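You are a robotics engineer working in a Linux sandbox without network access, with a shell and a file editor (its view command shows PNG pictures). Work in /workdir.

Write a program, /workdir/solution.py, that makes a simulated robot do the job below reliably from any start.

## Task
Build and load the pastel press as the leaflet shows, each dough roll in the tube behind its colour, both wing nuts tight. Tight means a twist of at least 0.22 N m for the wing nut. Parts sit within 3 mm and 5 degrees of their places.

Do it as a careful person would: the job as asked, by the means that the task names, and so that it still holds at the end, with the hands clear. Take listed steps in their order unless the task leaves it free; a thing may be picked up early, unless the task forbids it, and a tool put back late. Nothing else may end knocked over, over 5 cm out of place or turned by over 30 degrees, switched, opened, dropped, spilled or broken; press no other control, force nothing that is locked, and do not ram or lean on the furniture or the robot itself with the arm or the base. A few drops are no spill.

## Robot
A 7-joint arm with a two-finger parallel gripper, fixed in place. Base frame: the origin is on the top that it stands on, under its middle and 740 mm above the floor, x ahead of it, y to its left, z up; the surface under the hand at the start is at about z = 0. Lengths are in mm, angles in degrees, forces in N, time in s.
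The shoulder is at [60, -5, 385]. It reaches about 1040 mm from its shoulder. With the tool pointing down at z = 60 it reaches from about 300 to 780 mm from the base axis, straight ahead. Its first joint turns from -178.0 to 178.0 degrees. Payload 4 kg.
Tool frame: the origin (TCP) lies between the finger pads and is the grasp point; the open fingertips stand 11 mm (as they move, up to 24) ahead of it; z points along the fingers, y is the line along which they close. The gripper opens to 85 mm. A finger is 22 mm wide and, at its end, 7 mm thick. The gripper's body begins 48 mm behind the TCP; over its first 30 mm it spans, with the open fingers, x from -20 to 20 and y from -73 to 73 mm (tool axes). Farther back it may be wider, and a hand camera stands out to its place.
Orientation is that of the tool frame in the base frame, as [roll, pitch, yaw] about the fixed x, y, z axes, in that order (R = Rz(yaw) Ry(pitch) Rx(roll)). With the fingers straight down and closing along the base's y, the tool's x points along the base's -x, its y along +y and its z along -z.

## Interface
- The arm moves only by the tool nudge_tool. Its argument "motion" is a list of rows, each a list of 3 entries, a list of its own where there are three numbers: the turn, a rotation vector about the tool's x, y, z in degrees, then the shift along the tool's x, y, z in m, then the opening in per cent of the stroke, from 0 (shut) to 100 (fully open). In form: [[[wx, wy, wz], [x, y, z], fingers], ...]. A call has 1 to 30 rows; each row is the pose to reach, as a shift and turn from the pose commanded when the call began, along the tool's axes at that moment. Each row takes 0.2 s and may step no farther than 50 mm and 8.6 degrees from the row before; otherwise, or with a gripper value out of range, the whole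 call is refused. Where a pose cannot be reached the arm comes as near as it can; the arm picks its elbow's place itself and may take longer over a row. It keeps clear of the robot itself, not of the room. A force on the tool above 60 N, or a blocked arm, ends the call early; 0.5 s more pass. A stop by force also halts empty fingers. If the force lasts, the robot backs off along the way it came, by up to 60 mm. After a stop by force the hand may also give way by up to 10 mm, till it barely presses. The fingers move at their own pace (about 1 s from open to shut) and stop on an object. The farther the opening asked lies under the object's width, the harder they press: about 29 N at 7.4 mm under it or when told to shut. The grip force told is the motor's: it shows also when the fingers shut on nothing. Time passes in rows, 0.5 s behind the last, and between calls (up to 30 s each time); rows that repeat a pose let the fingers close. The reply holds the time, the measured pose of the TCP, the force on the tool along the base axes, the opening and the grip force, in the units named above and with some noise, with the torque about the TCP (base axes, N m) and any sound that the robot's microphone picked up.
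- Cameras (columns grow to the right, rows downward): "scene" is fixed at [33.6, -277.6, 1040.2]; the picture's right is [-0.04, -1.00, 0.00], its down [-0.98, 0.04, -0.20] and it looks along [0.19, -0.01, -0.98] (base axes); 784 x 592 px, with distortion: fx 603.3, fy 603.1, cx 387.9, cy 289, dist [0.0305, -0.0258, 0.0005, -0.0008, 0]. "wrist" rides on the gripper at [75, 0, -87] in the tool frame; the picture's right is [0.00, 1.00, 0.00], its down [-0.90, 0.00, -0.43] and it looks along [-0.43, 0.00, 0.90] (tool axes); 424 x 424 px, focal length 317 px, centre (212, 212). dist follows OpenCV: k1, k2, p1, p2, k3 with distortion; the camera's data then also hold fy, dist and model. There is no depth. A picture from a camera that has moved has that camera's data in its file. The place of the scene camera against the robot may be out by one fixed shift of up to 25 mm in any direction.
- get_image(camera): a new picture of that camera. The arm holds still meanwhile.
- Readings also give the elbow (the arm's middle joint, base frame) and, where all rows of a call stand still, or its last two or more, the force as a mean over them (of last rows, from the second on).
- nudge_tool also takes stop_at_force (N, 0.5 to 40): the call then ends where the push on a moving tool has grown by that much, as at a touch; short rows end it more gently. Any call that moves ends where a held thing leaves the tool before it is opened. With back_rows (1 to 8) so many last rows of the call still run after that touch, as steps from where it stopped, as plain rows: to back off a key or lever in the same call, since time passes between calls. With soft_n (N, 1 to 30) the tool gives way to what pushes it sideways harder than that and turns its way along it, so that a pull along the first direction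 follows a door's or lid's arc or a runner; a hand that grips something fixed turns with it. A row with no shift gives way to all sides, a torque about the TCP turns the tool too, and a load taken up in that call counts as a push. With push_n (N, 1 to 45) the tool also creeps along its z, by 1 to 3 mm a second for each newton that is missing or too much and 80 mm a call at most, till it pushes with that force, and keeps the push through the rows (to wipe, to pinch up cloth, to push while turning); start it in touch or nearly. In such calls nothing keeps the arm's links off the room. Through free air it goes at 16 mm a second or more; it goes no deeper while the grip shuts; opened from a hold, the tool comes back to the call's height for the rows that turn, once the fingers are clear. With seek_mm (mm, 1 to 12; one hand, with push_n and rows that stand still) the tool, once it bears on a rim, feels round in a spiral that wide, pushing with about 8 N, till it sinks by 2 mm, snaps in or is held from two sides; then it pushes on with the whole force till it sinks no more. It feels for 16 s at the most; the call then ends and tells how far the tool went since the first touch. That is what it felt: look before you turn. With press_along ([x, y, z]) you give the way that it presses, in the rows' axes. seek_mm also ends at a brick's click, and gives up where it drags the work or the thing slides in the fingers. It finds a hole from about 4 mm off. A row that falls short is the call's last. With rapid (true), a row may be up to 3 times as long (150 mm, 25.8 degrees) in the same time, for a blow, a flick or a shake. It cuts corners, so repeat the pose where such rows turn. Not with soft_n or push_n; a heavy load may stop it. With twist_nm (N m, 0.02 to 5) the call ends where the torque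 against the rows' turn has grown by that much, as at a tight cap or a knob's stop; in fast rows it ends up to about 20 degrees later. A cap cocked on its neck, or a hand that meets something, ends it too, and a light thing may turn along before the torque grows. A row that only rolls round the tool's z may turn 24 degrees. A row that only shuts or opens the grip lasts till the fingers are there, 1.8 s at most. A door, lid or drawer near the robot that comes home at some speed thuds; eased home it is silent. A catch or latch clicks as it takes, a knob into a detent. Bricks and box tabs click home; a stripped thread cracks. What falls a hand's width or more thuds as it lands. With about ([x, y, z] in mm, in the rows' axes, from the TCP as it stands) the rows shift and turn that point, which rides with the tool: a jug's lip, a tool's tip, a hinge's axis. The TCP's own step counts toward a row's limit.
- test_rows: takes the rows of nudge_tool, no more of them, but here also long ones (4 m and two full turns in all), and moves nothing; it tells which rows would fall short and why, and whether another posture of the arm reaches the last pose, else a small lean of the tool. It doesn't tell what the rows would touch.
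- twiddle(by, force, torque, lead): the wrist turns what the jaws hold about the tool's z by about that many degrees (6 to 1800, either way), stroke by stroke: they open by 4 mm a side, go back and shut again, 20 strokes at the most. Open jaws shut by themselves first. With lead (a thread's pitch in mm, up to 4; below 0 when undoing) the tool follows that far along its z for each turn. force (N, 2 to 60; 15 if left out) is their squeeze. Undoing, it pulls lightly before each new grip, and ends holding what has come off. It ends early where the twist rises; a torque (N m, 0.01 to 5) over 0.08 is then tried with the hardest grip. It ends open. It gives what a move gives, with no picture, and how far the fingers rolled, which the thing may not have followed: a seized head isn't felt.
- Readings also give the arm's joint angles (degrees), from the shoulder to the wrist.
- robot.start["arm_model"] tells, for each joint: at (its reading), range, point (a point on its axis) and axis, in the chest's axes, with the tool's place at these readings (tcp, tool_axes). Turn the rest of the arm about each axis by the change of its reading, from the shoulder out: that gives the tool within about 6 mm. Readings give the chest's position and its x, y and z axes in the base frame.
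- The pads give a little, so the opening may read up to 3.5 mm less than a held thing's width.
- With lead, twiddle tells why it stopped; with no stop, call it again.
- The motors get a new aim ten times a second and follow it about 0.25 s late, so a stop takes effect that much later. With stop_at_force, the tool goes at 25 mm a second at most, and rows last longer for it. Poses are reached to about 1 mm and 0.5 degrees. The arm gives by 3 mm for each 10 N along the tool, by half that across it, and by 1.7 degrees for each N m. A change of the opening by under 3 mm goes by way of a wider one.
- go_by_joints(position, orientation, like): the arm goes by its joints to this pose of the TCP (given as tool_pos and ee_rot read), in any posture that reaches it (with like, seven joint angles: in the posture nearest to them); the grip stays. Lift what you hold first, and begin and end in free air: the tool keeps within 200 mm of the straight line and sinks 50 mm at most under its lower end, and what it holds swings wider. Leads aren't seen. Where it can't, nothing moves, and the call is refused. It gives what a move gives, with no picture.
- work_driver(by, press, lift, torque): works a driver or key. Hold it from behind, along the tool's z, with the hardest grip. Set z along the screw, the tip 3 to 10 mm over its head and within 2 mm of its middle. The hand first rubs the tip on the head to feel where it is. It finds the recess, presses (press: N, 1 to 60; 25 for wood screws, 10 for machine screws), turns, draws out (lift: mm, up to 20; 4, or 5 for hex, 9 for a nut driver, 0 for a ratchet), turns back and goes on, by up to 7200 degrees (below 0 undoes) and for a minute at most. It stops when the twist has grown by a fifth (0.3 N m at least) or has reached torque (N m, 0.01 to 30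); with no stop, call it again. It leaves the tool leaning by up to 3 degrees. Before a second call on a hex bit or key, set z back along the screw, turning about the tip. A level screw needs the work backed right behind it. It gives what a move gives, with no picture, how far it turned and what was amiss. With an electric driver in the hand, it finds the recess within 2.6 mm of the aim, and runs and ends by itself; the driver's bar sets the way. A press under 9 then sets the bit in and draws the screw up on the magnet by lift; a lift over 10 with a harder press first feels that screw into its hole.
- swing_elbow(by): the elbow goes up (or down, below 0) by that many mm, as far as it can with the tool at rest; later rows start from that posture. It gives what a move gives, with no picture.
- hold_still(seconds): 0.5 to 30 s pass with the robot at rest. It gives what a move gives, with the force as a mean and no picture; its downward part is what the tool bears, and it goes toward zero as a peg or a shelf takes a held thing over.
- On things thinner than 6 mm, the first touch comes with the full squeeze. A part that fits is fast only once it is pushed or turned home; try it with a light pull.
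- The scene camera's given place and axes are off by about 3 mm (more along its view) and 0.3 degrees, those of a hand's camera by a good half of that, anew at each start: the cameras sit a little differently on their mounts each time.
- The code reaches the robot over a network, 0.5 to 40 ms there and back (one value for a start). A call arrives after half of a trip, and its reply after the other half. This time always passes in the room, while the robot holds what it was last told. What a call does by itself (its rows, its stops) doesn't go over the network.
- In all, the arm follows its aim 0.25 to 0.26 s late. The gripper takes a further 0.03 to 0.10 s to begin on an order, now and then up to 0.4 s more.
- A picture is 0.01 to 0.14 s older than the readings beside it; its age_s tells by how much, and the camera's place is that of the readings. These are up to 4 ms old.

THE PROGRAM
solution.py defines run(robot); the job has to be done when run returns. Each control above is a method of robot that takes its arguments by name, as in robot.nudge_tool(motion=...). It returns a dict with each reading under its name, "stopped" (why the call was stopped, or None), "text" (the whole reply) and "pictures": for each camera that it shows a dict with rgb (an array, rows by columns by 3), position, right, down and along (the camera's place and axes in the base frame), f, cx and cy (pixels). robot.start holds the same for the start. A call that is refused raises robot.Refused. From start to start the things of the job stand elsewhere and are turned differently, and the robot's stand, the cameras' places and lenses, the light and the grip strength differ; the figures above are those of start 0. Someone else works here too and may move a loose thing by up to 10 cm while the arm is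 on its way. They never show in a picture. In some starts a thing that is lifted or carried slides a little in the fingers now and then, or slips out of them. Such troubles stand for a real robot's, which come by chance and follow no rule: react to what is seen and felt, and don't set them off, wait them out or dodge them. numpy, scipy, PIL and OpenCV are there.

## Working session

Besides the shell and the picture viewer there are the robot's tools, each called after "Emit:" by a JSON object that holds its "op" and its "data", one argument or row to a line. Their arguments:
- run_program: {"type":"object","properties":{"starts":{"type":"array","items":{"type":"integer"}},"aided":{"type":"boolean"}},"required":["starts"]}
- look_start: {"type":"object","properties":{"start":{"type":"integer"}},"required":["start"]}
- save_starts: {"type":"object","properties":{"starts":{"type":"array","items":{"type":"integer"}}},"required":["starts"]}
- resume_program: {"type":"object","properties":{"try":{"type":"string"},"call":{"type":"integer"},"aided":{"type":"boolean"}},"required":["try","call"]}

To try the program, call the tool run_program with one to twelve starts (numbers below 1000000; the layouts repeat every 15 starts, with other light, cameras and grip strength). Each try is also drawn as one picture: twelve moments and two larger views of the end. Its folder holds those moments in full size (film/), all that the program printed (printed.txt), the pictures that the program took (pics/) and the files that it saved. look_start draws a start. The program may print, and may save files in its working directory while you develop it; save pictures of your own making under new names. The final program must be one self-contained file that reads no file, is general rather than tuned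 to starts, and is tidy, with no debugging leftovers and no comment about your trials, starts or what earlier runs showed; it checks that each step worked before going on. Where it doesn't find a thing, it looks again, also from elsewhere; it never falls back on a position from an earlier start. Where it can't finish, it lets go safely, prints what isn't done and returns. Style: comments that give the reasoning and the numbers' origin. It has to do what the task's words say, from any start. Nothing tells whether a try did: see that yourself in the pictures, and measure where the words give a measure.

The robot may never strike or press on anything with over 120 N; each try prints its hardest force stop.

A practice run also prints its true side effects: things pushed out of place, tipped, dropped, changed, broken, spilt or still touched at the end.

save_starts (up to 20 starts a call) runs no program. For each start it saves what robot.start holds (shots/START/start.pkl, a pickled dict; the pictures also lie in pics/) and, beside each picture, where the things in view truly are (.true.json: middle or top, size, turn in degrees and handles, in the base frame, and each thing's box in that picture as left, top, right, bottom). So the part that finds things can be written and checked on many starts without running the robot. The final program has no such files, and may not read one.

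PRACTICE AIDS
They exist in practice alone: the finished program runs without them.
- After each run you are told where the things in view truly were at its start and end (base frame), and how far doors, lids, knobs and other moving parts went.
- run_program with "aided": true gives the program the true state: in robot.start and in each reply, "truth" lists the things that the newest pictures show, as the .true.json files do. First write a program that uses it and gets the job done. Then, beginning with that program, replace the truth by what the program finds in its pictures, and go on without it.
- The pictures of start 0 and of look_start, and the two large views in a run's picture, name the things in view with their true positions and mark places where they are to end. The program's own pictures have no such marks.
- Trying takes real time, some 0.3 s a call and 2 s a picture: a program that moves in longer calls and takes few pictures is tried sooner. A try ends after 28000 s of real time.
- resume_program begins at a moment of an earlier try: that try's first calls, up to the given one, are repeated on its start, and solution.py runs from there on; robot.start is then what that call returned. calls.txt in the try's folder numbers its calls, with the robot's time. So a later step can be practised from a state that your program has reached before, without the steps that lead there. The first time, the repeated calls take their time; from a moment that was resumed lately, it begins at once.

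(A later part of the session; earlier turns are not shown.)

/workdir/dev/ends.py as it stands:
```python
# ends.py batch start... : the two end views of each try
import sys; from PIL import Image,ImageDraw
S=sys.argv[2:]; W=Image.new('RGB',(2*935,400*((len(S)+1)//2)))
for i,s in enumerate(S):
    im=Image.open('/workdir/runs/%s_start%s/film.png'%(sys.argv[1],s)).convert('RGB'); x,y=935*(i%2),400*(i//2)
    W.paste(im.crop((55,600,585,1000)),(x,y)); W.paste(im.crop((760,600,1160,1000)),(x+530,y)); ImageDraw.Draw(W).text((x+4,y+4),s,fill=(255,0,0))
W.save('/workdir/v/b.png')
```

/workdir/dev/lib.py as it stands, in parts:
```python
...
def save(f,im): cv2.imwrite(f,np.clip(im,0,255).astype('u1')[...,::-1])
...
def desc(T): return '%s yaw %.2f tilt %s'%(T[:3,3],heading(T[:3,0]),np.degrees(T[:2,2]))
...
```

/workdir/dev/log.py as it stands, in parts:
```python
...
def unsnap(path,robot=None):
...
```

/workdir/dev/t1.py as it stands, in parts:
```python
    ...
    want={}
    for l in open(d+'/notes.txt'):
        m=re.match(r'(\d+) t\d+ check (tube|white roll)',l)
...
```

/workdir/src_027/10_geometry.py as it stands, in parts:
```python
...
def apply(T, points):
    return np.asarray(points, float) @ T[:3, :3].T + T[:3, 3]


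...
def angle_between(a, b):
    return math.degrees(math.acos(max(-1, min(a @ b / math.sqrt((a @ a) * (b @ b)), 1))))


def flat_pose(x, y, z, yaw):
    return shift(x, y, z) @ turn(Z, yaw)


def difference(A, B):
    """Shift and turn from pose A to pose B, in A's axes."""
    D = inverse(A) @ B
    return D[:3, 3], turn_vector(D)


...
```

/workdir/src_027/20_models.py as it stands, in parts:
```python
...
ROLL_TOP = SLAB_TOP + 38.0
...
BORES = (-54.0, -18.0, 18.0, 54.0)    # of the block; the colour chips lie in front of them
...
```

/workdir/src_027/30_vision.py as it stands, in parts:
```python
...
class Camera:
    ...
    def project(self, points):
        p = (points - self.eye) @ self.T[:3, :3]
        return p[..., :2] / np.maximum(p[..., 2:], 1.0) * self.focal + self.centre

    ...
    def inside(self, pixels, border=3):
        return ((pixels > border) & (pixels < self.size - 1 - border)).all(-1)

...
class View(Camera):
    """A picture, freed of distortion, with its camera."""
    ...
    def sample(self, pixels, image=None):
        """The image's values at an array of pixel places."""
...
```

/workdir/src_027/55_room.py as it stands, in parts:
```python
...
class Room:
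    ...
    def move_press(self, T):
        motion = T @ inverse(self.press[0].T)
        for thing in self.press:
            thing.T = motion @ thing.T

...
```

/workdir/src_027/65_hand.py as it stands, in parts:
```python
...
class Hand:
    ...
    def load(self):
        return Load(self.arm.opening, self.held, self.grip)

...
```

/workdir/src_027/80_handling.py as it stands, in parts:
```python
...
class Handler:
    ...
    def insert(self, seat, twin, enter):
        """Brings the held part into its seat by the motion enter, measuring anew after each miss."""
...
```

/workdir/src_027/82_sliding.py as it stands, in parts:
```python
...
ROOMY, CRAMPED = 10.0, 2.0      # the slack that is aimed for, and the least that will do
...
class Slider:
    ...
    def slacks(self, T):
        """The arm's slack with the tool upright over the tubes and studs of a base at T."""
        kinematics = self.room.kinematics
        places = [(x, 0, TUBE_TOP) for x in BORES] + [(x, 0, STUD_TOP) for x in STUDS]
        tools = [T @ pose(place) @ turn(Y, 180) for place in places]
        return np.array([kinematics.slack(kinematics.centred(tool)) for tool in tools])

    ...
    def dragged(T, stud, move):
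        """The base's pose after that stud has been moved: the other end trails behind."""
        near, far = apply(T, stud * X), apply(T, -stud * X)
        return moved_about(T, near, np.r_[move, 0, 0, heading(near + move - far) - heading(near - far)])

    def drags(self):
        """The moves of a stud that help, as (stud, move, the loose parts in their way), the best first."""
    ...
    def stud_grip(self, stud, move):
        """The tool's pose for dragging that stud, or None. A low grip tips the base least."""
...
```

Emit:
{"op": "run_program", "data": {
  "starts": [98,99,100,101,103,120,122,124,132,134]
}}

```text
start 98: the program ran to its end; ended at 1299 s after 648 calls; force stops 0; side effects: none; picture: runs/027_start98/film.png
truly, at the start (base frame, mm): pastel press base middle [520.0, -91.0, 74.0], turned -77.0 degrees; plaster slab middle [700.0, -182.0, 16.0], turned 180.0 degrees; mould block middle [705.0, -262.0, 19.0], turned 180.0 degrees; pressure bar middle [700.0, -332.0, 16.0], turned 180.0 degrees; mould tube middle [273.0, -300.0, 36.0], turned 180.0 degrees; yellow dough roll middle [169.0, -184.0, 27.0], turned 180.0 degrees; ram middle [308.0, -261.0, 28.0], turned -15.0 degrees; mould tube middle [221.0, -300.0, 36.0], turned 180.0 degrees; ram middle [261.0, -391.0, 20.0], turned 42.0 degrees; mould tube middle [169.0, -300.0, 36.0], turned 180.0 degrees; brown dough roll middle [117.0, -184.0, 27.0], turned 180.0 degrees; ram middle [73.0, -249.0, 28.0], turned -130.0 degrees; mould tube middle [117.0, -300.0, 36.0], turned 180.0 degrees; white dough roll middle [221.0, -184.0, 27.0], turned 180.0 degrees; ram middle [309.0, -348.0, 28.0], turned 48.0 degrees; wing nut middle [532.0, -315.0, 20.0], turned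 -113.0 degrees
truly, at the end (base frame, mm): pastel press base middle [520.0, -90.0, 74.0], turned -77.0 degrees; plaster slab middle [521.0, -91.0, 30.0], turned -77.0 degrees; mould block middle [520.0, -91.0, 49.0], turned 103.0 degrees; pressure bar middle [520.0, -87.0, 124.0], turned -77.0 degrees; mould tube middle [509.0, -37.0, 63.0], turned -47.0 degrees; mould tube middle [516.0, -72.0, 65.0], turned -46.0 degrees; mould tube middle [524.0, -107.0, 66.0], turned -108.0 degrees; mould tube middle [533.0, -143.0, 68.0], turned -119.0 degrees; wing nut middle [498.0, 2.0, 140.0], turned 175.0 degrees; wing nut middle [540.0, -177.0, 147.0], turned -62.0 degrees; press board middle [450.0, -262.0, 9.0], turned 180.0 degrees
Mishap: the hand met something on its way to the slab.
The wing nuts took twists of 0.38 and 0.40 N m.
The press is built and loaded, both wing nuts tight.

start 99: the program ran to its end; ended at 1311 s after 669 calls; force stops 0; side effects: none; picture: runs/027_start99/film.png
truly, at the start (base frame, mm): pastel press base middle [217.0, 450.0, 78.0], turned -90.0 degrees; plaster slab middle [182.0, 700.0, 16.0], turned -90.0 degrees; mould block middle [262.0, 705.0, 19.0], turned -90.0 degrees; pressure bar middle [332.0, 700.0, 16.0], turned -90.0 degrees; mould tube middle [300.0, 273.0, 36.0], turned -90.0 degrees; yellow dough roll middle [184.0, 169.0, 27.0], turned -90.0 degrees; ram middle [360.0, 252.0, 28.0], turned 84.0 degrees; mould tube middle [300.0, 221.0, 36.0], turned -90.0 degrees; blue dough roll middle [184.0, 273.0, 27.0], turned -90.0 degrees; ram middle [22.0, 405.0, 20.0], turned -129.0 degrees; mould tube middle [300.0, 169.0, 36.0], turned -90.0 degrees; brown dough roll middle [184.0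, 117.0, 27.0], turned -90.0 degrees; ram middle [95.0, 525.0, 20.0], turned 166.0 degrees; mould tube middle [300.0, 117.0, 36.0], turned -90.0 degrees; white dough roll middle [184.0, 221.0, 27.0], turned -90.0 degrees; ram middle [342.0, 49.0, 10.0], turned -131.0 degrees
truly, at the end (base frame, mm): pastel press base middle [217.0, 450.0, 78.0], turned -90.0 degrees; plaster slab middle [217.0, 451.0, 34.0], turned -90.0 degrees; mould block middle [216.0, 450.0, 53.0], turned -90.0 degrees; pressure bar middle [217.0, 450.0, 128.0], turned 90.0 degrees; mould tube middle [217.0, 433.0, 69.0], turned -105.0 degrees; ram middle [216.0, 505.0, 100.0], turned 144.0 degrees; mould tube middle [216.0, 468.0, 69.0], turned -90.0 degrees; mould tube middle [216.0, 504.0, 69.0], turned -104.0 degrees; ram middle [216.0, 469.0, 100.0], turned 151.0 degrees; mould tube middle [216.0, 396.0, 69.0], turned -30.0 degrees; ram middle [216.0, 396.0, 100.0], turned 77.0 degrees; wing nut middle [217.0, 542.0, 148.0], turned 61.0 degrees; wing nut middle [217.0, 358.0, 147.0], turned -167.0 degrees; press board middle [262.0, 450.0, 9.0], turned -90.0 degrees; press leaflet middle [520.0, 418.0, 133.0], turned -95.0 degrees
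Mishap: the hand met something on its way to the block.
The wing nuts took twists of 0.39 and 0.43 N m.
The press is built and loaded, both wing nuts tight.

start 100: the program ran to its end; ended at 1265 s after 633 calls; force stops 0; side effects: none; picture: runs/027_start100/film.png
truly, at the start (base frame, mm): pastel press base middle [367.0, 129.0, 75.0], turned -85.0 degrees; plaster slab middle [242.0, 162.0, 16.0], turned -83.0 degrees; mould block middle [89.0, 272.0, 19.0], turned -2.0 degrees; pressure bar middle [96.0, 341.0, 16.0], turned -2.0 degrees; mould tube middle [522.0, 294.0, 36.0], turned -2.0 degrees; yellow dough roll middle [622.0, 174.0, 27.0], turned -2.0 degrees; ram middle [239.0, 317.0, 28.0], turned 127.0 degrees; mould tube middle [574.0, 292.0, 36.0], turned -2.0 degrees; blue dough roll middle [518.0, 178.0, 27.0], turned -2.0 degrees; ram middle [501.0, 88.0, 20.0], turned 140.0 degrees; mould tube middle [626.0, 290.0, 36.0], turned -2.0 degrees; brown dough roll middle [674.0, 173.0, 27.0], turned -2.0 degrees; ram middle [468.0, 365.0, 28.0], turned -170.0 degrees; mould tube middle [678.0, 289.0, 36.0], turned -2.0 degrees; white dough roll middle [570.0, 176.0, 27.0], turned -2.0 degrees; ram middle [632.0, 12.0, 20.0], turned 103.0 degrees
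truly, at the end (base frame, mm): pastel press base middle [368.0, 129.0, 75.0], turned -86.0 degrees; plaster slab middle [369.0, 130.0, 31.0], turned -86.0 degrees; mould block middle [369.0, 131.0, 50.0], turned 94.0 degrees; pressure bar middle [368.0, 125.0, 125.0], turned -86.0 degrees; mould tube middle [367.0, 148.0, 68.0], turned 50.0 degrees; mould tube middle [364.0, 183.0, 69.0], turned -30.0 degrees; mould tube middle [370.0, 112.0, 66.0], turned 17.0 degrees; mould tube middle [373.0, 76.0, 64.0], turned 34.0 degrees; wing nut middle [361.0, 217.0, 149.0], turned 10.0 degrees; press board middle [344.0, 263.0, 9.0], turned -2.0 degrees; press leaflet middle [398.0, 539.0, 133.0], turned -8.0 degrees
The wing nuts took twists of 0.39 and 0.47 N m.
The press is built and loaded, both wing nuts tight.

start 101: the program ran to its end; ended at 1218 s after 623 calls; force stops 0; side effects: none; picture: runs/027_start101/film.png
truly, at the start (base frame, mm): pastel press base middle [164.0, -297.0, 77.0], turned -6.0 degrees; plaster slab middle [182.0, -100.0, 16.0], turned -90.0 degrees; mould block middle [262.0, -95.0, 19.0], turned -90.0 degrees; pressure bar middle [354.0, -5.0, 16.0], turned -95.0 degrees; mould tube middle [300.0, -527.0, 36.0], turned -90.0 degrees; yellow dough roll middle [184.0, -631.0, 27.0], turned -90.0 degrees; ram middle [108.0, -398.0, 20.0], turned -112.0 degrees; mould tube middle [300.0, -579.0, 36.0], turned -90.0 degrees; blue dough roll middle [184.0, -527.0, 27.0], turned -90.0 degrees; ram middle [371.0, -658.0, 28.0], turned 94.0 degrees; mould tube middle [300.0, -631.0, 36.0], turned -90.0 degrees; brown dough roll middle [184.0, -683.0, 27.0], turned -90.0 degrees; ram middle [20.0, -701.0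, 20.0], turned 46.0 degrees; mould tube middle [300.0, -683.0, 36.0], turned -90.0 degrees; white dough roll middle [184.0, -579.0, 27.0], turned -90.0 degrees; ram middle [134.0, -496.0, 20.0], turned -176.0 degrees
truly, at the end (base frame, mm): pastel press base middle [163.0, -296.0, 77.0], turned -7.0 degrees; plaster slab middle [163.0, -296.0, 32.0], turned 173.0 degrees; mould block middle [163.0, -296.0, 51.0], turned -7.0 degrees; pressure bar middle [162.0, -296.0, 126.0], turned 173.0 degrees; mould tube middle [144.0, -294.0, 67.0], turned -156.0 degrees; mould tube middle [108.0, -289.0, 67.0], turned -51.0 degrees; mould tube middle [181.0, -297.0, 68.0], turned -81.0 degrees; mould tube middle [216.0, -301.0, 69.0], turned -67.0 degrees; wing nut middle [253.0, -308.0, 148.0], turned 1.0 degrees; wing nut middle [71.0, -285.0, 144.0], turned -140.0 degrees; press board middle [262.0, -350.0, 9.0], turned -90.0 degrees
The wing nuts took twists of 0.62 and 0.95 N m.
The press is built and loaded, both wing nuts tight.

start 103: the program ran to its end; ended at 1236 s after 639 calls; force stops 0; side effects: none; picture: runs/027_start103/film.png
truly, at the start (base frame, mm): pastel press base middle [144.0, -292.0, 76.0], turned 0.0 degrees; plaster slab middle [176.0, -89.0, 16.0], turned -89.0 degrees; mould block middle [256.0, -83.0, 19.0], turned -89.0 degrees; pressure bar middle [342.0, -68.0, 16.0], turned -77.0 degrees; mould tube middle [298.0, -514.0, 36.0], turned -89.0 degrees; yellow dough roll middle [183.0, -620.0, 27.0], turned -89.0 degrees; ram middle [326.0, -459.0, 28.0], turned -128.0 degrees; mould tube middle [298.0, -566.0, 36.0], turned -89.0 degrees; blue dough roll middle [182.0, -516.0, 27.0], turned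 -89.0 degrees; ram middle [336.0, -650.0, 28.0], turned -165.0 degrees; mould tube middle [299.0, -618.0, 36.0], turned -89.0 degrees; brown dough roll middle [183.0, -672.0, 27.0], turned -89.0 degrees; ram middle [197.0, -715.0, 28.0], turned -154.0 degrees; mould tube middle [299.0, -670.0, 36.0], turned -89.0 degrees; white dough roll middle [182.0, -568.0, 27.0], turned -89.0 degrees; ram middle [394.0, -498.0, 20.0], turned 169.0 degrees
truly, at the end (base frame, mm): pastel press base middle [142.0, -292.0, 76.0], turned -2.0 degrees; plaster slab middle [143.0, -292.0, 32.0], turned 178.0 degrees; mould block middle [143.0, -292.0, 51.0], turned -2.0 degrees; pressure bar middle [141.0, -292.0, 126.0], turned -1.0 degrees; mould tube middle [124.0, -293.0, 67.0], turned -46.0 degrees; mould tube middle [88.0, -291.0, 66.0], turned -152.0 degrees; mould tube middle [161.0, -292.0, 68.0], turned -151.0 degrees; mould tube middle [197.0, -294.0, 69.0], turned -137.0 degrees; wing nut middle [49.0, -290.0, 143.0], turned -150.0 degrees; wing nut middle [233.0, -295.0, 147.0], turned 124.0 degrees; press board middle [258.0, -338.0, 9.0], turned -89.0 degrees
The wing nuts took twists of 0.39 and 0.58 N m.
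The press is built and loaded, both wing nuts tight.

start 120: the program ran to its end; ended at 1441 s after 699 calls; force stops 0; side effects: none; picture: runs/027_start120/film.png
truly, at the start (base frame, mm): pastel press base middle [150.0, -217.0, 76.0], turned -156.0 degrees; plaster slab middle [182.0, 0.0, 16.0], turned -90.0 degrees; mould block middle [262.0, 5.0, 19.0], turned -90.0 degrees; pressure bar middle [332.0, 0.0, 16.0], turned -90.0 degrees; mould tube middle [300.0, -427.0, 36.0], turned -90.0 degrees; yellow dough roll middle [184.0, -531.0, 27.0], turned -90.0 degrees; ram middle [-5.0, -313.0, 20.0], turned 93.0 degrees; mould tube middle [300.0, -479.0, 36.0], turned -90.0 degrees; blue dough roll middle [184.0, -427.0, 27.0], turned -90.0 degrees; ram middle [112.0, -503.0, 20.0], turned -40.0 degrees; mould tube middle [300.0, -531.0, 36.0], turned -90.0 degrees; brown dough roll middle [184.0, -583.0, 27.0], turned -90.0 degrees; ram middle [412.0, -504.0, 20.0], turned -103.0 degrees; mould tube middle [300.0, -583.0, 36.0], turned -90.0 degrees; white dough roll middle [184.0, -479.0, 27.0], turned -90.0 degrees; ram middle [267.0, -661.0, 20.0], turned -126.0 degrees
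truly, at the end (base frame, mm): pastel press base middle [149.0, -255.0, 76.0], turned -157.0 degrees; plaster slab middle [150.0, -255.0, 32.0], turned -158.0 degrees; mould block middle [149.0, -255.0, 51.0], turned -157.0 degrees; pressure bar middle [147.0, -255.0, 126.0], turned 23.0 degrees; mould tube middle [165.0, -249.0, 68.0], turned 98.0 degrees; mould tube middle [199.0, -235.0, 69.0], turned -158.0 degrees; mould tube middle [133.0, -262.0, 67.0], turned 128.0 degrees; mould tube middle [99.0, -276.0, 66.0], turned 8.0 degrees; wing nut middle [232.0, -219.0, 148.0], turned 104.0 degrees; wing nut middle [62.0, -290.0, 143.0], turned 140.0 degrees; press board middle [262.0, -250.0, 9.0], turned -90.0 degrees; press leaflet middle [559.0, -324.0, 133.0], turned -90.0 degrees
The wing nuts took twists of 0.39 and 0.43 N m.
The press is built and loaded, both wing nuts tight.

start 122: the program ran to its end; ended at 1170 s after 592 calls; force stops 0; side effects: none; picture: runs/027_start122/film.png
truly, at the start (base frame, mm): pastel press base middle [401.0, -94.0, 78.0], turned -45.0 degrees; plaster slab middle [199.0, 58.0, 16.0], turned -45.0 degrees; mould block middle [252.0, 118.0, 19.0], turned -45.0 degrees; pressure bar middle [279.0, 232.0, 16.0], turned 132.0 degrees; mould tube middle [585.0, -161.0, 36.0], turned -45.0 degrees; yellow dough roll middle [576.0, -316.0, 27.0], turned -45.0 degrees; ram middle [299.0, -259.0, 20.0], turned 112.0 degrees; mould tube middle [622.0, -197.0, 36.0], turned -45.0 degrees; blue dough roll middle [503.0, -243.0, 27.0], turned -45.0 degrees; ram middle [504.0, -42.0, 28.0], turned -77.0 degrees; mould tube middle [658.0, -234.0, 36.0], turned -45.0 degrees; brown dough roll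 middle [613.0, -353.0, 27.0], turned -45.0 degrees; ram middle [266.0, -186.0, 20.0], turned 82.0 degrees; mould tube middle [695.0, -271.0, 36.0], turned -45.0 degrees; white dough roll middle [540.0, -279.0, 27.0], turned -45.0 degrees; ram middle [555.0, -136.0, 28.0], turned -150.0 degrees
truly, at the end (base frame, mm): pastel press base middle [401.0, -94.0, 78.0], turned -45.0 degrees; plaster slab middle [401.0, -94.0, 34.0], turned 135.0 degrees; mould block middle [401.0, -92.0, 53.0], turned -45.0 degrees; pressure bar middle [401.0, -93.0, 128.0], turned -45.0 degrees; mould tube middle [362.0, -55.0, 69.0], turned 120.0 degrees; mould tube middle [388.0, -79.0, 69.0], turned 0.0 degrees; mould tube middle [413.0, -105.0, 69.0], turned -15.0 degrees; mould tube middle [439.0, -130.0, 69.0], turned 30.0 degrees; wing nut middle [336.0, -29.0, 148.0], turned 159.0 degrees; wing nut middle [466.0, -159.0, 147.0], turned -153.0 degrees; press board middle [433.0, -62.0, 9.0], turned -45.0 degrees; press leaflet middle [697.0, 88.0, 133.0], turned -51.0 degrees
The wing nuts took twists of 0.43 and 0.47 N m.
The press is built and loaded, both wing nuts tight.

start 124: the program ran to its end; ended at 1230 s after 617 calls; force stops 0; side effects: none; picture: runs/027_start124/film.png
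truly, at the start (base frame, mm): pastel press base middle [181.0, -276.0, 77.0], turned -177.0 degrees; plaster slab middle [200.0, -92.0, 16.0], turned -91.0 degrees; mould block middle [280.0, -88.0, 19.0], turned -91.0 degrees; pressure bar middle [376.0, -14.0, 16.0], turned -87.0 degrees; mould tube middle [314.0, -520.0, 36.0], turned -91.0 degrees; yellow dough roll middle [197.0, -623.0, 27.0], turned -91.0 degrees; ram middle [325.0, -293.0, 28.0], turned 28.0 degrees; mould tube middle [313.0, -572.0, 36.0], turned -91.0 degrees; blue dough roll middle [198.0, -519.0, 27.0], turned -91.0 degrees; ram middle [117.0, -409.0, 20.0], turned 8.0 degrees; mould tube middle [313.0, -624.0, 36.0], turned -91.0 degrees; brown dough roll middle [196.0, -675.0, 27.0], turned -91.0 degrees; ram middle [40.0, -707.0, 20.0], turned -119.0 degrees; mould tube middle [312.0, -676.0, 36.0], turned -91.0 degrees; white dough roll middle [197.0, -571.0, 27.0], turned -91.0 degrees; ram middle [340.0, -462.0, 28.0], turned -138.0 degrees
truly, at the end (base frame, mm): pastel press base middle [180.0, -275.0, 77.0], turned -178.0 degrees; plaster slab middle [180.0, -276.0, 32.0], turned -178.0 degrees; mould block middle [179.0, -275.0, 51.0], turned 2.0 degrees; pressure bar middle [178.0, -276.0, 126.0], turned 2.0 degrees; mould tube middle [233.0, -272.0, 69.0], turned 95.0 degrees; mould tube middle [197.0, -274.0, 68.0], turned -57.0 degrees; mould tube middle [161.0, -275.0, 67.0], turned -148.0 degrees; mould tube middle [124.0, -276.0, 67.0], turned 167.0 degrees; wing nut middle [270.0, -272.0, 148.0], turned 72.0 degrees; wing nut middle [86.0, -279.0, 144.0], turned -173.0 degrees; press board middle [278.0, -343.0, 9.0], turned -91.0 degrees; press leaflet middle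 [534.0, -400.0, 133.0], turned -97.0 degrees
The wing nuts took twists of 0.50 and 0.39 N m.
The press is built and loaded, both wing nuts tight.

start 132: the program ran to its end; ended at 1551 s after 767 calls; force stops 0; side effects: none; picture: runs/027_start132/film.png
truly, at the start (base frame, mm): pastel press base middle [288.0, 103.0, 75.0], turned 59.0 degrees; plaster slab middle [-5.0, 397.0, 13.0], turned 176.0 degrees; mould block middle [45.0, 262.0, 19.0], turned 0.0 degrees; pressure bar middle [50.0, 332.0, 16.0], turned 0.0 degrees; mould tube middle [477.0, 300.0, 36.0], turned 0.0 degrees; yellow dough roll middle [581.0, 184.0, 27.0], turned 0.0 degrees; ram middle [442.0, 198.0, 28.0], turned 31.0 degrees; mould tube middle [529.0, 300.0, 36.0], turned 0.0 degrees; blue dough roll middle [477.0, 184.0, 27.0], turned 0.0 degrees; ram middle [644.0, 438.0, 20.0], turned 105.0 degrees; mould tube middle [581.0, 300.0, 36.0], turned 0.0 degrees; brown dough roll middle [633.0, 184.0, 27.0], turned 0.0 degrees; ram middle [676.0, 280.0, 28.0], turned -99.0 degrees; mould tube middle [633.0, 300.0, 36.0], turned 0.0 degrees; white dough roll middle [529.0, 184.0, 27.0], turned 0.0 degrees; ram middle [505.0, 346.0, 28.0], turned 86.0 degrees
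truly, at the end (base frame, mm): pastel press base middle [335.0, 122.0, 75.0], turned 75.0 degrees; plaster slab middle [335.0, 123.0, 31.0], turned -105.0 degrees; mould block middle [336.0, 122.0, 50.0], turned -105.0 degrees; pressure bar middle [335.0, 118.0, 125.0], turned -105.0 degrees; mould tube middle [331.0, 104.0, 66.0], turned -174.0 degrees; mould tube middle [341.0, 139.0, 67.0], turned 31.0 degrees; mould tube middle [322.0, 69.0, 64.0], turned 166.0 degrees; mould tube middle [350.0, 173.0, 69.0], turned 61.0 degrees; wing nut middle [311.0, 30.0, 140.0], turned -84.0 degrees; wing nut middle [359.0, 207.0, 148.0], turned 113.0 degrees; press board middle [300.0, 263.0, 9.0], turned 0.0 degrees
Mishap: the block slipped out of the fingers.
Mishap: the bar slipped out of the fingers.
The wing nuts took twists of 0.71 and 0.78 N m.
The press is built and loaded, both wing nuts tight.

start 134: the program ran to its end; ended at 1401 s after 726 calls; force stops 0; side effects: none; picture: runs/027_start134/film.png
truly, at the start (base frame, mm): pastel press base middle [312.0, -62.0, 77.0], turned 50.0 degrees; plaster slab middle [164.0, 93.0, 16.0], turned -45.0 degrees; mould block middle [274.0, 272.0, 17.0], turned -45.0 degrees; pressure bar middle [270.0, 199.0, 16.0], turned -45.0 degrees; mould tube middle [549.0, -125.0, 36.0], turned -45.0 degrees; yellow dough roll middle [541.0, -281.0, 27.0], turned -45.0 degrees; ram middle [537.0, 24.0, 20.0], turned 10.0 degrees; mould tube middle [586.0, -162.0, 36.0], turned -45.0 degrees; blue dough roll middle [467.0, -207.0, 27.0], turned -45.0 degrees; ram middle [371.0, -215.0, 20.0], turned 129.0 degrees; mould tube middle [623.0, -199.0, 36.0], turned -45.0 degrees; brown dough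 roll middle [578.0, -318.0, 27.0], turned -45.0 degrees; ram middle [609.0, -64.0, 20.0], turned -47.0 degrees; mould tube middle [660.0, -235.0, 36.0], turned -45.0 degrees; white dough roll middle [504.0, -244.0, 27.0], turned -45.0 degrees; ram middle [517.0, -451.0, 20.0], turned 128.0 degrees
truly, at the end (base frame, mm): pastel press base middle [331.0, -66.0, 77.0], turned 60.0 degrees; plaster slab middle [332.0, -66.0, 33.0], turned -120.0 degrees; mould block middle [331.0, -67.0, 52.0], turned -120.0 degrees; pressure bar middle [330.0, -68.0, 126.0], turned -120.0 degrees; mould tube middle [303.0, -115.0, 67.0], turned -45.0 degrees; ram middle [357.0, -22.0, 99.0], turned -35.0 degrees; mould tube middle [322.0, -83.0, 68.0], turned 90.0 degrees; ram middle [303.0, -116.0, 97.0], turned 68.0 degrees; mould tube middle [339.0, -52.0, 68.0], turned -15.0 degrees; ram middle [339.0, -52.0, 99.0], turned -78.0 degrees; mould tube middle [358.0, -22.0, 69.0], turned 45.0 degrees; ram middle [321.0, -83.0, 98.0], turned 82.0 degrees; wing nut middle [284.0, -147.0, 144.0], turned 44.0 degrees; wing nut middle [376.0, 12.0, 148.0], turned -96.0 degrees; press board middle [398.0, -27.0, 9.0], turned -45.0 degrees
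Mishap: the fingers didn't close right on the ram.
Mishap: the wing nut slipped out of the fingers.
The wing nuts took twists of 0.59 and 0.41 N m.
The press is built and loaded, both wing nuts tight.
```

```bash
cd /workdir; cat dev/ver.py | head -50; python3 dev/ver.py 027 98:520,-90,74,-77 99:217,450,78,-90 100:368,129,75,-86 101:163,-296,77,-7 103:142,-292,76,-2 120:149,-255,76,-157 122:401,-94,78,-45 124:180,-275,77,-178 132:335,122,75,75 134:331,-66,77,60; python3 dev/ends.py 027 98 99 100 101 103 120 122 124 132 134; sed -n 1,102p src/82_sliding.py
```

```text
# ver.py batch start:x,y,z,yaw ... : for each try, the picture that shows most rolls in the tubes, turned to the base
import sys,json; sys.path.insert(0,'/workdir/dev')
from lib import *
from PIL import Image
tiles=[]
for a in sys.argv[2:]:
    s,v=a.split(':'); x,y,z,yaw=map(float,v.split(','))
    fs=sorted(glob.glob('/workdir/runs/%s_start%s/pics/*_wrist.png'%(sys.argv[1],s)),key=lambda f:int(f.split('/')[-1].split('_')[0]))
    def load(f):
        d=json.load(open(f[:-4]+'.json')); d['rgb']=np.array(Image.open(f).convert('RGB')); return View(d)
    cast=colour_cast([load(f) for f in fs[1:7]]); B=flat_pose(x,y,z-70,yaw); best=(-1,)
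    for f in fs[len(fs)//3:]:
        v=load(f); v.remove_cast(cast)
        mouths=apply(B,[(b,0,ROLL_TOP+4) for b in BORES]); chips=apply(B,[(b,CHIP_Y,PLATE_TOP) for b in BORES])
        if not v.inside(v.project(np.vstack([mouths,chips])),8).all() or np.linalg.norm(v.eye-mouths.mean(0))>300: continue
        sc=0
        for c in ('blue','brown','pale','yellow'):
            L=cv2.blur(v.likeness((c,)),(5,5)); g=np.array([(i,j) for i in range(-7,8) for j in range(-7,8)])
            sc+=max(v.sample(p+g,L).max() for p in v.project(mouths))
        sc-=2*max(v.sample(p+g,cv2.blur(v.likeness(('black',)),(15,15))).max() for p in v.project(mouths))*0.25
        if sc>best[0]: best=sc,f,v
    sc,f,v=best
    u,w=np.meshgrid(np.linspace(-95,95,420),np.linspace(45,-75,265))
    im=v.sample(v.project(apply(B,np.dstack([u,w,0*u+60]))),v.rgb).copy()
    cv2.putText(im,'%s %s'%(s,f.split('/')[-1][:3]),(3,16),0,0.6,(255,0,255),2); tiles.append(im)
while len(tiles)%3: tiles.append(0*tiles[0])
save('/workdir/v/a.png',np.vstack([np.hstack(tiles[i:i+3]) for i in range(0,len(tiles),3)]))


# ---------------------------------------------------------------------------
# Sliding: the base is dragged by a stud where the arm can't work upright over
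# it, and a part that has fallen into a corner is pushed out of it.
# ---------------------------------------------------------------------------

ROOMY, CRAMPED = 10.0, 2.0      # the slack that is aimed for, and the least that will do
STUD_OPENING = 28.0


class Slider:
    def __init__(self, handler):
        self.handler, self.scout = handler, handler.scout
        self.hand, self.arm, self.room = handler.hand, handler.arm, handler.room

    def slacks(self, T):
        """The arm's slack with the tool upright over the tubes and studs of a base at T."""
        kinematics = self.room.kinematics
        places = [(x, 0, TUBE_TOP) for x in BORES] + [(x, 0, STUD_TOP) for x in STUDS]
        tools = [T @ pose(place) @ turn(Y, 180) for place in places]
        return np.array([kinematics.slack(kinematics.centred(tool)) for tool in tools])

    @staticmethod
    def dragged(T, stud, move):
        """The base's pose after that stud has been moved: the other end trails behind."""
        near, far = apply(T, stud * X), apply(T, -stud * X)
        return moved_about(T, near, np.r_[move, 0, 0, heading(near + move - far) - heading(near - far)])

    def drags(self):
        """The moves of a stud that help, as (stud, move, the loose parts in their way), the best first."""
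        room, base = self.room, self.room.press[0]
        foot, options = BASE.surface[BASE.surface[:, 2] < SLAB_TOP], []
        shortfall = np.maximum(ROOMY - self.slacks(base.T), 0).mean()
        for stud, way, length in product(STUDS, range(0, 360, 20), range(10, 51, 10)):
            move = apply(turn(Z, way), length * X)
            cost = np.maximum(ROOMY - self.slacks(self.dragged(base.T, stud, move)), 0).mean() + 0.06 * length
            if cost < shortfall:
                options.append((cost, stud, move))
        solids = STAND + room.fixed[-1:] + room.rack.solids()
        # It slides up and down the board's edge if it lies across that already, but can't climb it.
        if room.levels(apply(base.T, foot), *room.press).max() < 1:
            solids += room.board.solids()

        def meets(swept, solids):
            return any(s.distance(swept).min() < min(s.distance(apply(base.T, foot)).min() - 0.5, 10) for s in solids)

        for _, stud, move in sorted(options, key=lambda option: option[0]):
            swept = np.vstack([apply(self.dragged(base.T, stud, share * move), foot) for share in (0.25, 0.5, 0.75, 1)])
            if not meets(swept, solids):
                yield stud, move, [thing for thing in room.loose() if meets(swept, thing.solids())]

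    def stud_grip(self, stud, move):
        """The tool's pose for dragging that stud, or None. A low grip tips the base least."""
        room, load, options = self.room, Load(STUD_OPENING), []
        for z, lean, bearing in product((75, 90, 105, 125), range(-40, 41, 10), range(0, 360, 20)):
            tool = room.press[0].T @ flat_pose(stud, 0, z, bearing) @ turn(Y, 180 + lean)
            slack = min(room.kinematics.slack(T) for T in (tool, pose(move) @ tool))
            if slack > 0:
                options.append((z + abs(lean) + 2 * max(20 - slack, 0), tool))
        for _, tool in sorted(options, key=lambda option: option[0]):
            approach = [tool @ shift(0, 0, -back) for back in (0, 12, 28, 45, HOVER)]
            onward = straight(tool, pose(move) @ tool) + [pose(move) @ T for T in approach]
            if (room.free(approach, load, 4) and room.free(onward, load, 6, *room.press)
                    and room.way_up(approach[-1], load)):
                return tool
        return None

    def drag(self, stud, move, tool):
        arm, hand, room = self.arm, self.hand, self.room
        G = inverse(room.press[0].T) @ tool
        arm.set_fingers(STUD_OPENING)
        hand.travel(tool @ shift(0, 0, -HOVER))
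        self.scout.see_press(hand.picture())
        if not hand.feel(room.press[0].T @ G, 5, 4):
            raise Trouble("the hand met something on its way to a stud")
        arm.set_fingers(0)
        start, width = arm.T, arm.opening
        if width > 6:
            arm.line(pose(move) @ arm.aim, 3, stop_at_force=30)
            room.move_press(self.dragged(room.press[0].T, stud, (arm.T - start)[:3, 3] * (1, 1, 0)))
        note('dragged', stud, move, width, arm.opening, (arm.T - start)[:3, 3], arm.force, arm.torque, arm.stopped)  #dev
        arm.set_fingers(STUD_OPENING)
        hand.go(arm.T @ shift(0, 0, -HOVER))
        self.scout.measure_press()

    def improve(self):
        """Makes a drag that sweeps nothing away, or else clears a part out of the way of one."""
        drags, base = list(self.drags()), self.room.press[0]
        for stud, move, _ in [drag for drag in drags if not drag[2]][:12]:
            tool = self.stud_grip(stud, move)
            if tool is not None:
                self.drag(stud, move, tool)
                return True
        for thing in dict.fromkeys(thing for drag in drags[:12] for thing in drag[2]):
            grip, stop = self.handler.planner.aside(thing, base)
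            note('cramped, so clearing', thing, bool(grip))  #dev
            if grip:
                self.handler.move(thing, grip, stop)
                return True
        return False
```

View /workdir/v/a.png

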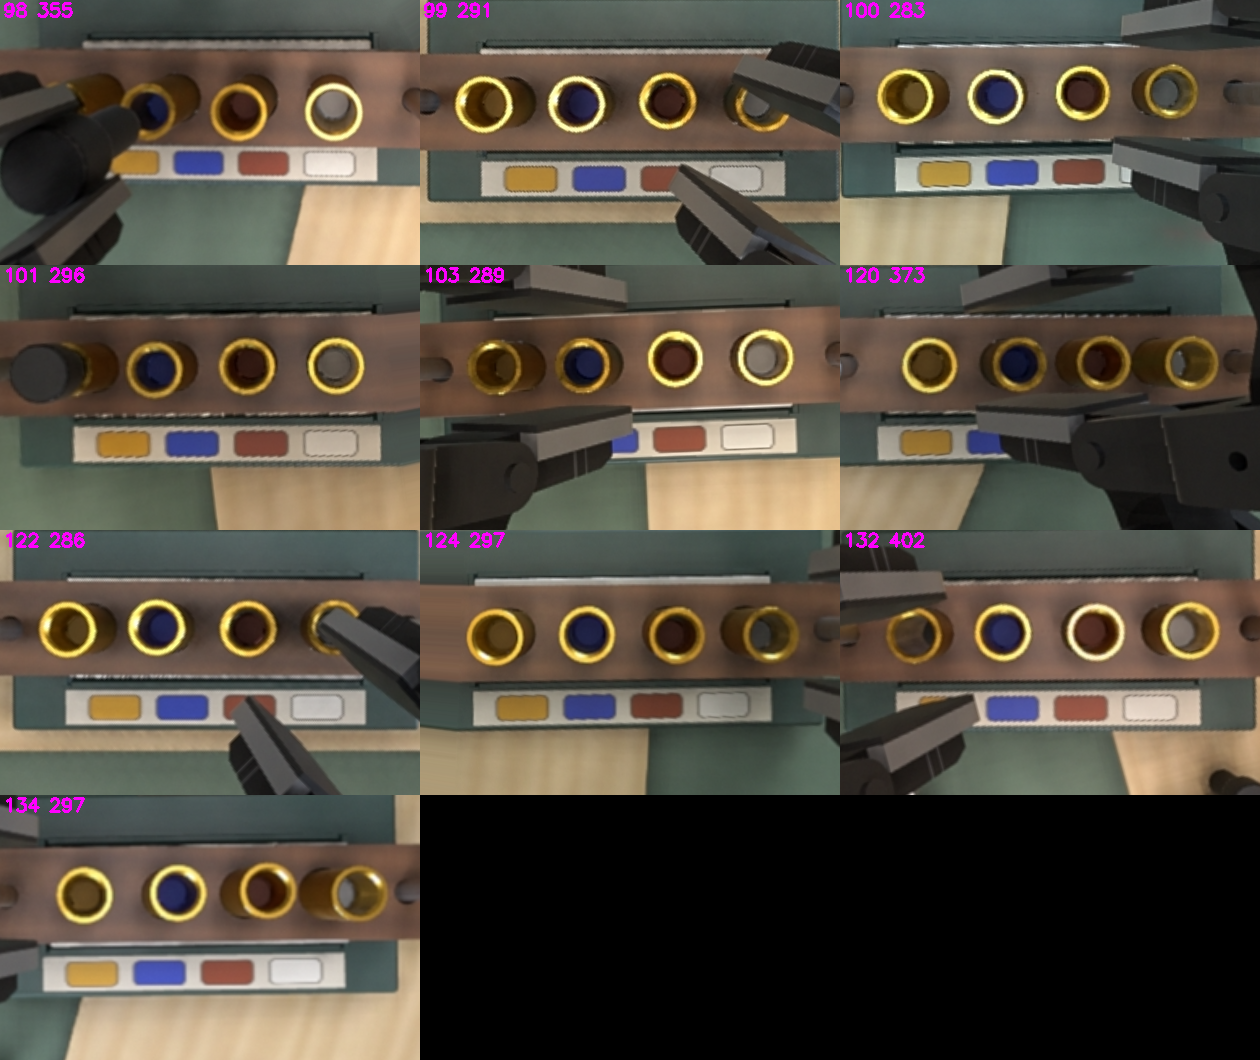

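View /workdir/v/b.png

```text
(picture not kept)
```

```bash
cd /workdir; cat > dev/yel.py <<'P'
import sys,json; sys.path.insert(0,'/workdir/dev')
from lib import *
from PIL import Image
rows=[]
for a in sys.argv[2:]:
    s,v=a.split(':'); x,y,z,yaw=map(float,v.split(',')); B=flat_pose(x,y,z-70,yaw); tiles=[]
    fs=sorted(glob.glob('/workdir/runs/%s_start%s/pics/*_wrist.png'%(sys.argv[1],s)),key=lambda f:int(f.split('/')[-1].split('_')[0]))
    for f in fs[len(fs)//3:]:
        d=json.load(open(f[:-4]+'.json')); d['rgb']=np.array(Image.open(f).convert('RGB')); v=View(d)
        m=apply(B,(BORES[0],0,ROLL_TOP+8))
        if v.inside(v.project(m[None]),25).all() and angle_between(v.eye-m,Z)<17 and 150<np.linalg.norm(v.eye-m)<270:
            u,w=np.meshgrid(np.linspace(-80,-28,150),np.linspace(22,-55,222))
            im=v.sample(v.project(apply(B,np.dstack([u,w,0*u+75]))),v.rgb).copy()
            cv2.putText(im,'%s %s'%(s,f.split('/')[-1][:3]),(3,14),0,0.5,(255,0,255),1); tiles.append(im)
    tiles=tiles[:9]; rows.append(np.hstack(tiles+[0*tiles[0]]*(9-len(tiles))))
save('/workdir/v/a.png',np.vstack(rows))
P
python3 dev/yel.py 027 98:520,-90,74,-77 101:163,-296,77,-7 132:335,122,75,75; ls runs/027_start98/pics | grep png | head -24 | tr '\n' ' '; echo; ls runs/027_start99/pics | grep png | head -30 | tr '\n' ' '; sed -n '22,32p' runs/027_start98/calls.txt | cut -c1-200; sed -n '44,60p' runs/027_start99/calls.txt | cut -c1-200
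```

```text
000_scene.png 000_wrist.png 004_wrist.png 008_wrist.png 010_wrist.png 012_wrist.png 015_wrist.png 017_wrist.png 020_wrist.png 022_wrist.png 028_wrist.png 033_wrist.png 039_wrist.png 042_wrist.png 044_wrist.png 047_wrist.png 049_wrist.png 051_wrist.png 054_wrist.png 056_wrist.png 059_wrist.png 061_wrist.png 065_wrist.png 071_wrist.png 
000_scene.png 000_wrist.png 004_wrist.png 006_wrist.png 009_wrist.png 011_wrist.png 013_wrist.png 016_wrist.png 019_wrist.png 021_wrist.png 024_wrist.png 031_wrist.png 037_wrist.png 041_wrist.png 049_wrist.png 053_wrist.png 059_wrist.png 062_wrist.png 064_wrist.png 066_wrist.png 069_wrist.png 071_wrist.png 073_wrist.png 076_wrist.png 078_wrist.png 080_wrist.png 084_wrist.png 090_wrist.png 094_wrist.png 105_wrist.png 22 63.6 s get_image
23 75.1 s nudge_tool
24 80.5 s nudge_tool
25 80.5 s get_image
26 81.9 s nudge_tool
27 84.6 s nudge_tool
28 86.3 s nudge_tool
29 89.3 s nudge_tool
30 89.3 s get_image
31 94.8 s nudge_tool
32 94.8 s get_image
44 120.5 s nudge_tool
45 122.2 s nudge_tool
46 125.0 s nudge_tool
47 125.0 s get_image
48 129.5 s nudge_tool
49 129.5 s get_image
50 132.3 s nudge_tool
51 132.3 s get_image
52 135.0 s nudge_tool
53 135.0 s get_image
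54 137.0 s nudge_tool
55 137.0 s get_image
56 139.6 s nudge_tool
57 139.7 s get_image
58 142.1 s nudge_tool
59 142.1 s get_image
60 144.9 s nudge_tool
```

View /workdir/v/a.png

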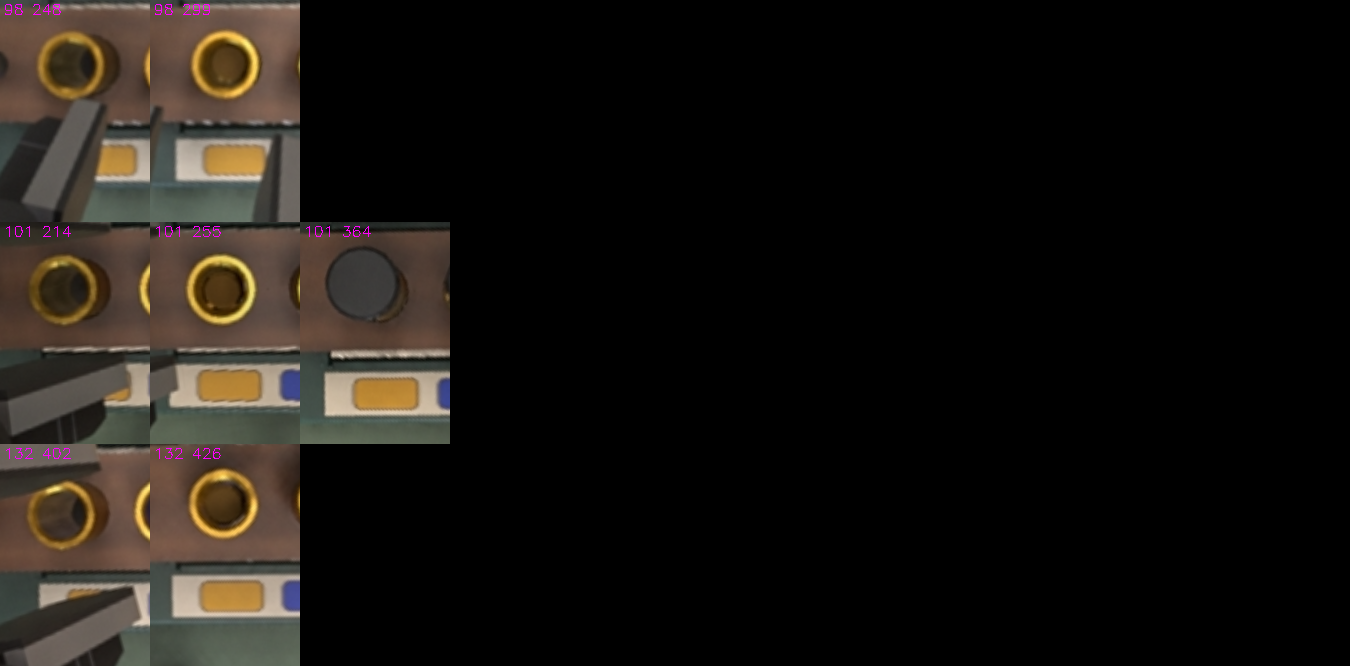

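```bash
cd /workdir; python3 - <<'P'
import sys,json; sys.path.insert(0,'/workdir/dev')
from lib import *
from PIL import Image
rows=[]
for s,c,ns in ((98,(700,-200),(28,33,39,65)),(99,(250,700),(49,53,59,84))):
    t=[]
    for n in ns:
        f='runs/027_start%d/pics/%03d_wrist.png'%(s,n)
        d=json.load(open(f[:-4]+'.json')); d['rgb']=np.array(Image.open(f).convert('RGB')); v=View(d)
        u,w=np.meshgrid(np.linspace(-180,180,360),np.linspace(180,-180,360))
        px=v.project(np.dstack([u+c[0],w+c[1],0*u+25]))
        im=(v.sample(px,v.rgb)*v.inside(px)[...,None]).astype('u1').copy()
        cv2.putText(im,'%d %d'%(s,n),(3,14),0,0.5,(255,0,255),1); t.append(im)
    rows.append(np.hstack(t))
save('v/a.png',np.vstack(rows))
P
```

```text
(no output)
```

View /workdir/v/a.png

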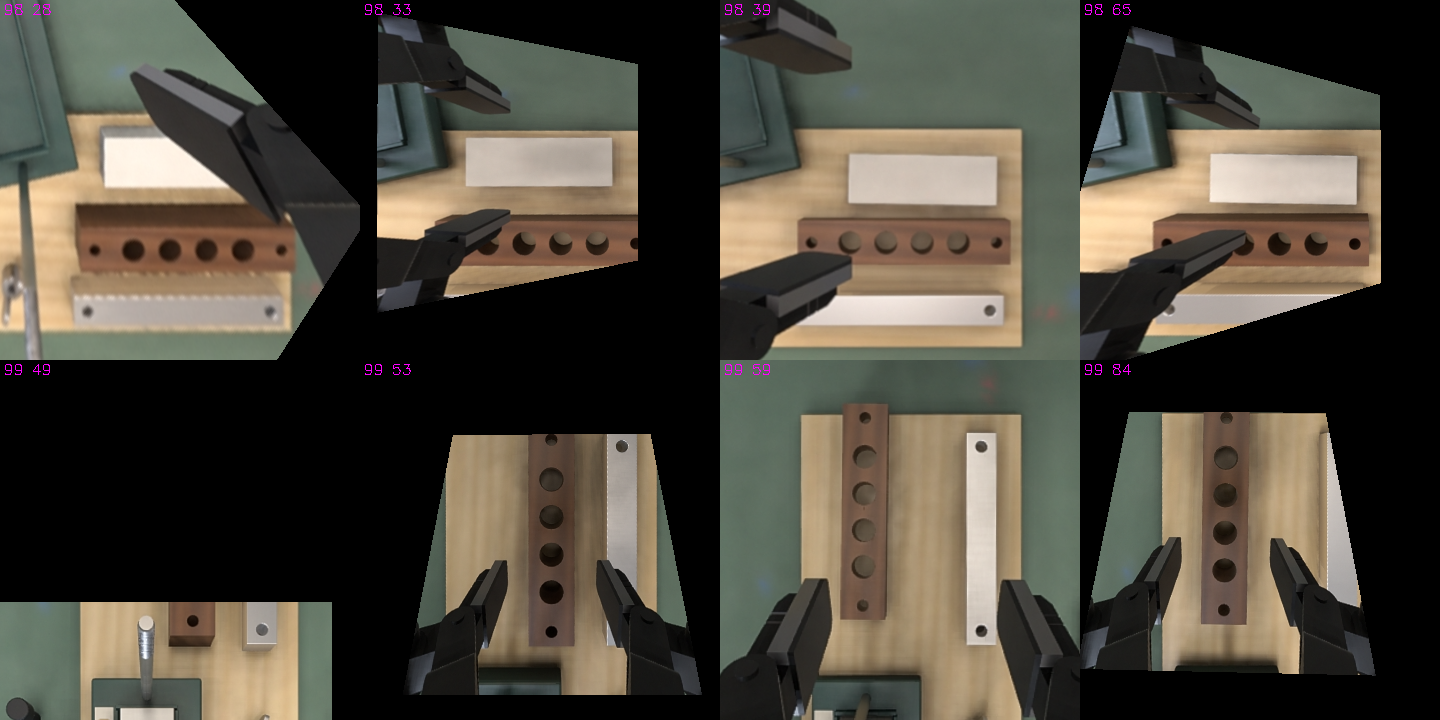

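```bash
cd /workdir; grep -H "dragged" runs/0{16,17,18,19,20}_start*/notes.txt | sed 's/runs\///; s/\/notes.txt//; s/  */ /g' | cut -c1-110; ls runs/020_start87/snap* runs/020_start75/snap* runs/020_start89/snap* runs/019_start72/snap* 2>/dev/null | awk -F/ '!s[$2]++'; python3 - <<'P'
import sys; sys.path.insert(0,'/workdir/dev')
from lib import *
for r in ('020_start87','020_start75','020_start89'):
    job,_=unsnap(sorted(glob.glob('runs/%s/snap*_step.pkl'%r))[1]); B=job.room.press[0].T; s=job.slider
    print(r,desc(B),s.slacks(B))
    for k in range(4):
        T=job.room.press[0].T
        if s.slacks(T).min()>CRAMPED: break
        for stud,move,way in s.drags():
            if not way and s.stud_grip(stud,move) is not None: break
        job.room.move_press(s.dragged(T,stud,move)); T=job.room.press[0].T
        print('  ',stud,move,[str(t) for t in way],'total',np.linalg.norm((T-B)[:2,3]).round(1),difference(B,T)[1][2].round(1),s.slacks(T))
P
```

```text
016_start30:28 t100 dragged 92.00 [ 8.68 -49.24 0. ] 9.50 9.50 [ 9.2 -46.2 -0.8] [-1.64 7.31 0.24] [-0.05 0. 0
016_start30:53 t174 dragged -92.00 [ 25. -43.3 0. ] 9.60 9.60 [ 24. -40.6 -0.6] [-0.1 6.2 0.08] [ 0.24 0.04 -0
016_start42:32 t118 dragged -92.00 [46.98 17.1 0. ] 9.70 8.90 [42.5 12.2 0.2] [-11.43 -11.31 2.12] [-0.14 0.07
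016_start42:61 t200 dragged -92.00 [30. 0. 0.] 9.60 9.60 [26.7 -1.7 0.1] [-6.91 -6.15 -0.75] [-0.07 0.05 0.18]
016_start44:29 t111 dragged -92.00 [ 46.98 -17.1 0. ] 10.30 9.60 [ 39.4 -14.9 -0.3] [-7.88 1.13 5.77] [0. 0.69
018_start45:28 t109 dragged 92.00 [ 8.68 -49.24 0. ] 9.60 9.10 [ 7.4 -45.6 -1.2] [-1.7 8.24 0. ] [-0.1 -0.18 0
018_start45:56 t190 dragged -92.00 [ 25. -43.3 0. ] 9.60 9.00 [ 25.9 -39.2 0.9] [-0.08 6.39 0.11] [ 0.09 0.01 
018_start59:27 t105 dragged -92.00 [ 37.59 -13.68 0. ] 9.40 9.30 [ 33.7 -13.3 0.5] [-9.35 2.24 4.03] [-0.08 0.
019_start60:29 t118 dragged 92.00 [ 8.68 -49.24 0. ] 9.60 8.90 [ 8.2 -42.9 0. ] [-0.28 9.09 0.24] [-0.14 -0.14
019_start60:54 t190 dragged -92.00 [ 8.68 -49.24 0. ] 9.40 9.40 [ 7.7 -45.9 0.2] [0.03 7.54 0.35] [ 0.19 0.03 
019_start72:31 t121 dragged -92.00 [46.98 17.1 0. ] 9.00 9.00 [43.8 14. 0. ] [-8.05 -8.07 1.42] [-0.04 0.12 0.
019_start72:61 t202 dragged -92.00 [30. 0. 0.] 9.50 9.50 [26.2 -3.2 -0.4] [-7.41 -8.21 2.16] [-0.01 0.03 0.11]
019_start74:27 t105 dragged -92.00 [ 37.59 -13.68 0. ] 9.60 9.20 [ 34.5 -13.2 0.2] [-7.41 -0.06 4.5 ] [-0.03 0
020_start75:29 t117 dragged 92.00 [ 8.68 -49.24 0. ] 9.90 9.00 [ 8.9 -46.3 -1.5] [-0.99 7.68 0.14] [-0.07 -0.1
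020_start75:54 t195 dragged -92.00 [ 8.68 -49.24 0. ] 9.50 9.30 [ 9.6 -47.1 0.5] [2.56 7.41 0.23] [ 0.15 0.01 
020_start87:26 t110 dragged -92.00 [46.98 17.1 0. ] 9.20 9.20 [38.2 15.1 0.3] [-14.35 -10.5 4.41] [0.08 0.13 0
020_start87:68 t222 dragged -92.00 [40. 0. 0.] 9.60 9.60 [38.3 -1.3 -0.2] [-7.79 -5.47 0.22] [-0.16 0.21 0.15]
020_start89:29 t116 dragged -92.00 [ 30.64 -25.71 0. ] 9.70 9.70 [ 28.8 -19.7 -0.2] [-6.3 7.12 0.79] [-0.08 -0
runs/019_start72/snap0000_step.pkl
runs/020_start75/snap0000_step.pkl
runs/020_start87/snap0000_step.pkl
runs/020_start89/snap0000_step.pkl
020_start87 [290.22 105.7    4.95] yaw 59.42 tilt [-0.8  -2.39] [-28.86 -14.22   1.47  17.96 -36.64  39.33]
   -92.0 [46.98 17.1   0.  ] [] total 38.5 12.3 [-2.89  8.75 21.94 36.4  -8.55 40.16]
   -92.0 [30.  0.  0.] [] total 53.0 21.6 [11.55 20.11 30.57 41.71  8.98 39.95]
020_start75 [ 152.61 -217.32    6.99] yaw -155.63 tilt [-1.78  0.09] [-10.72 -12.46 -11.11  -6.78  -0.83   5.31]
   92.0 [  8.68 -49.24   0.  ] [] total 30.4 13.9 [-3.01  1.45  8.43 17.58  0.33 33.27]
   -92.0 [ 15.   -25.98   0.  ] [] total 43.9 4.5 [ 8.97 10.12 13.81 19.89 14.96 32.52]
020_start89 [313.81 -61.87   6.56] yaw 49.48 tilt [-0.75 -0.69] [-7.67 -1.59  6.89 17.39 -5.96 34.17]
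   -92.0 [ 30.64 -25.71   0.  ] [] total 20.5 12.3 [10.09 11.31 15.06 21.16 16.03 33.86]
```

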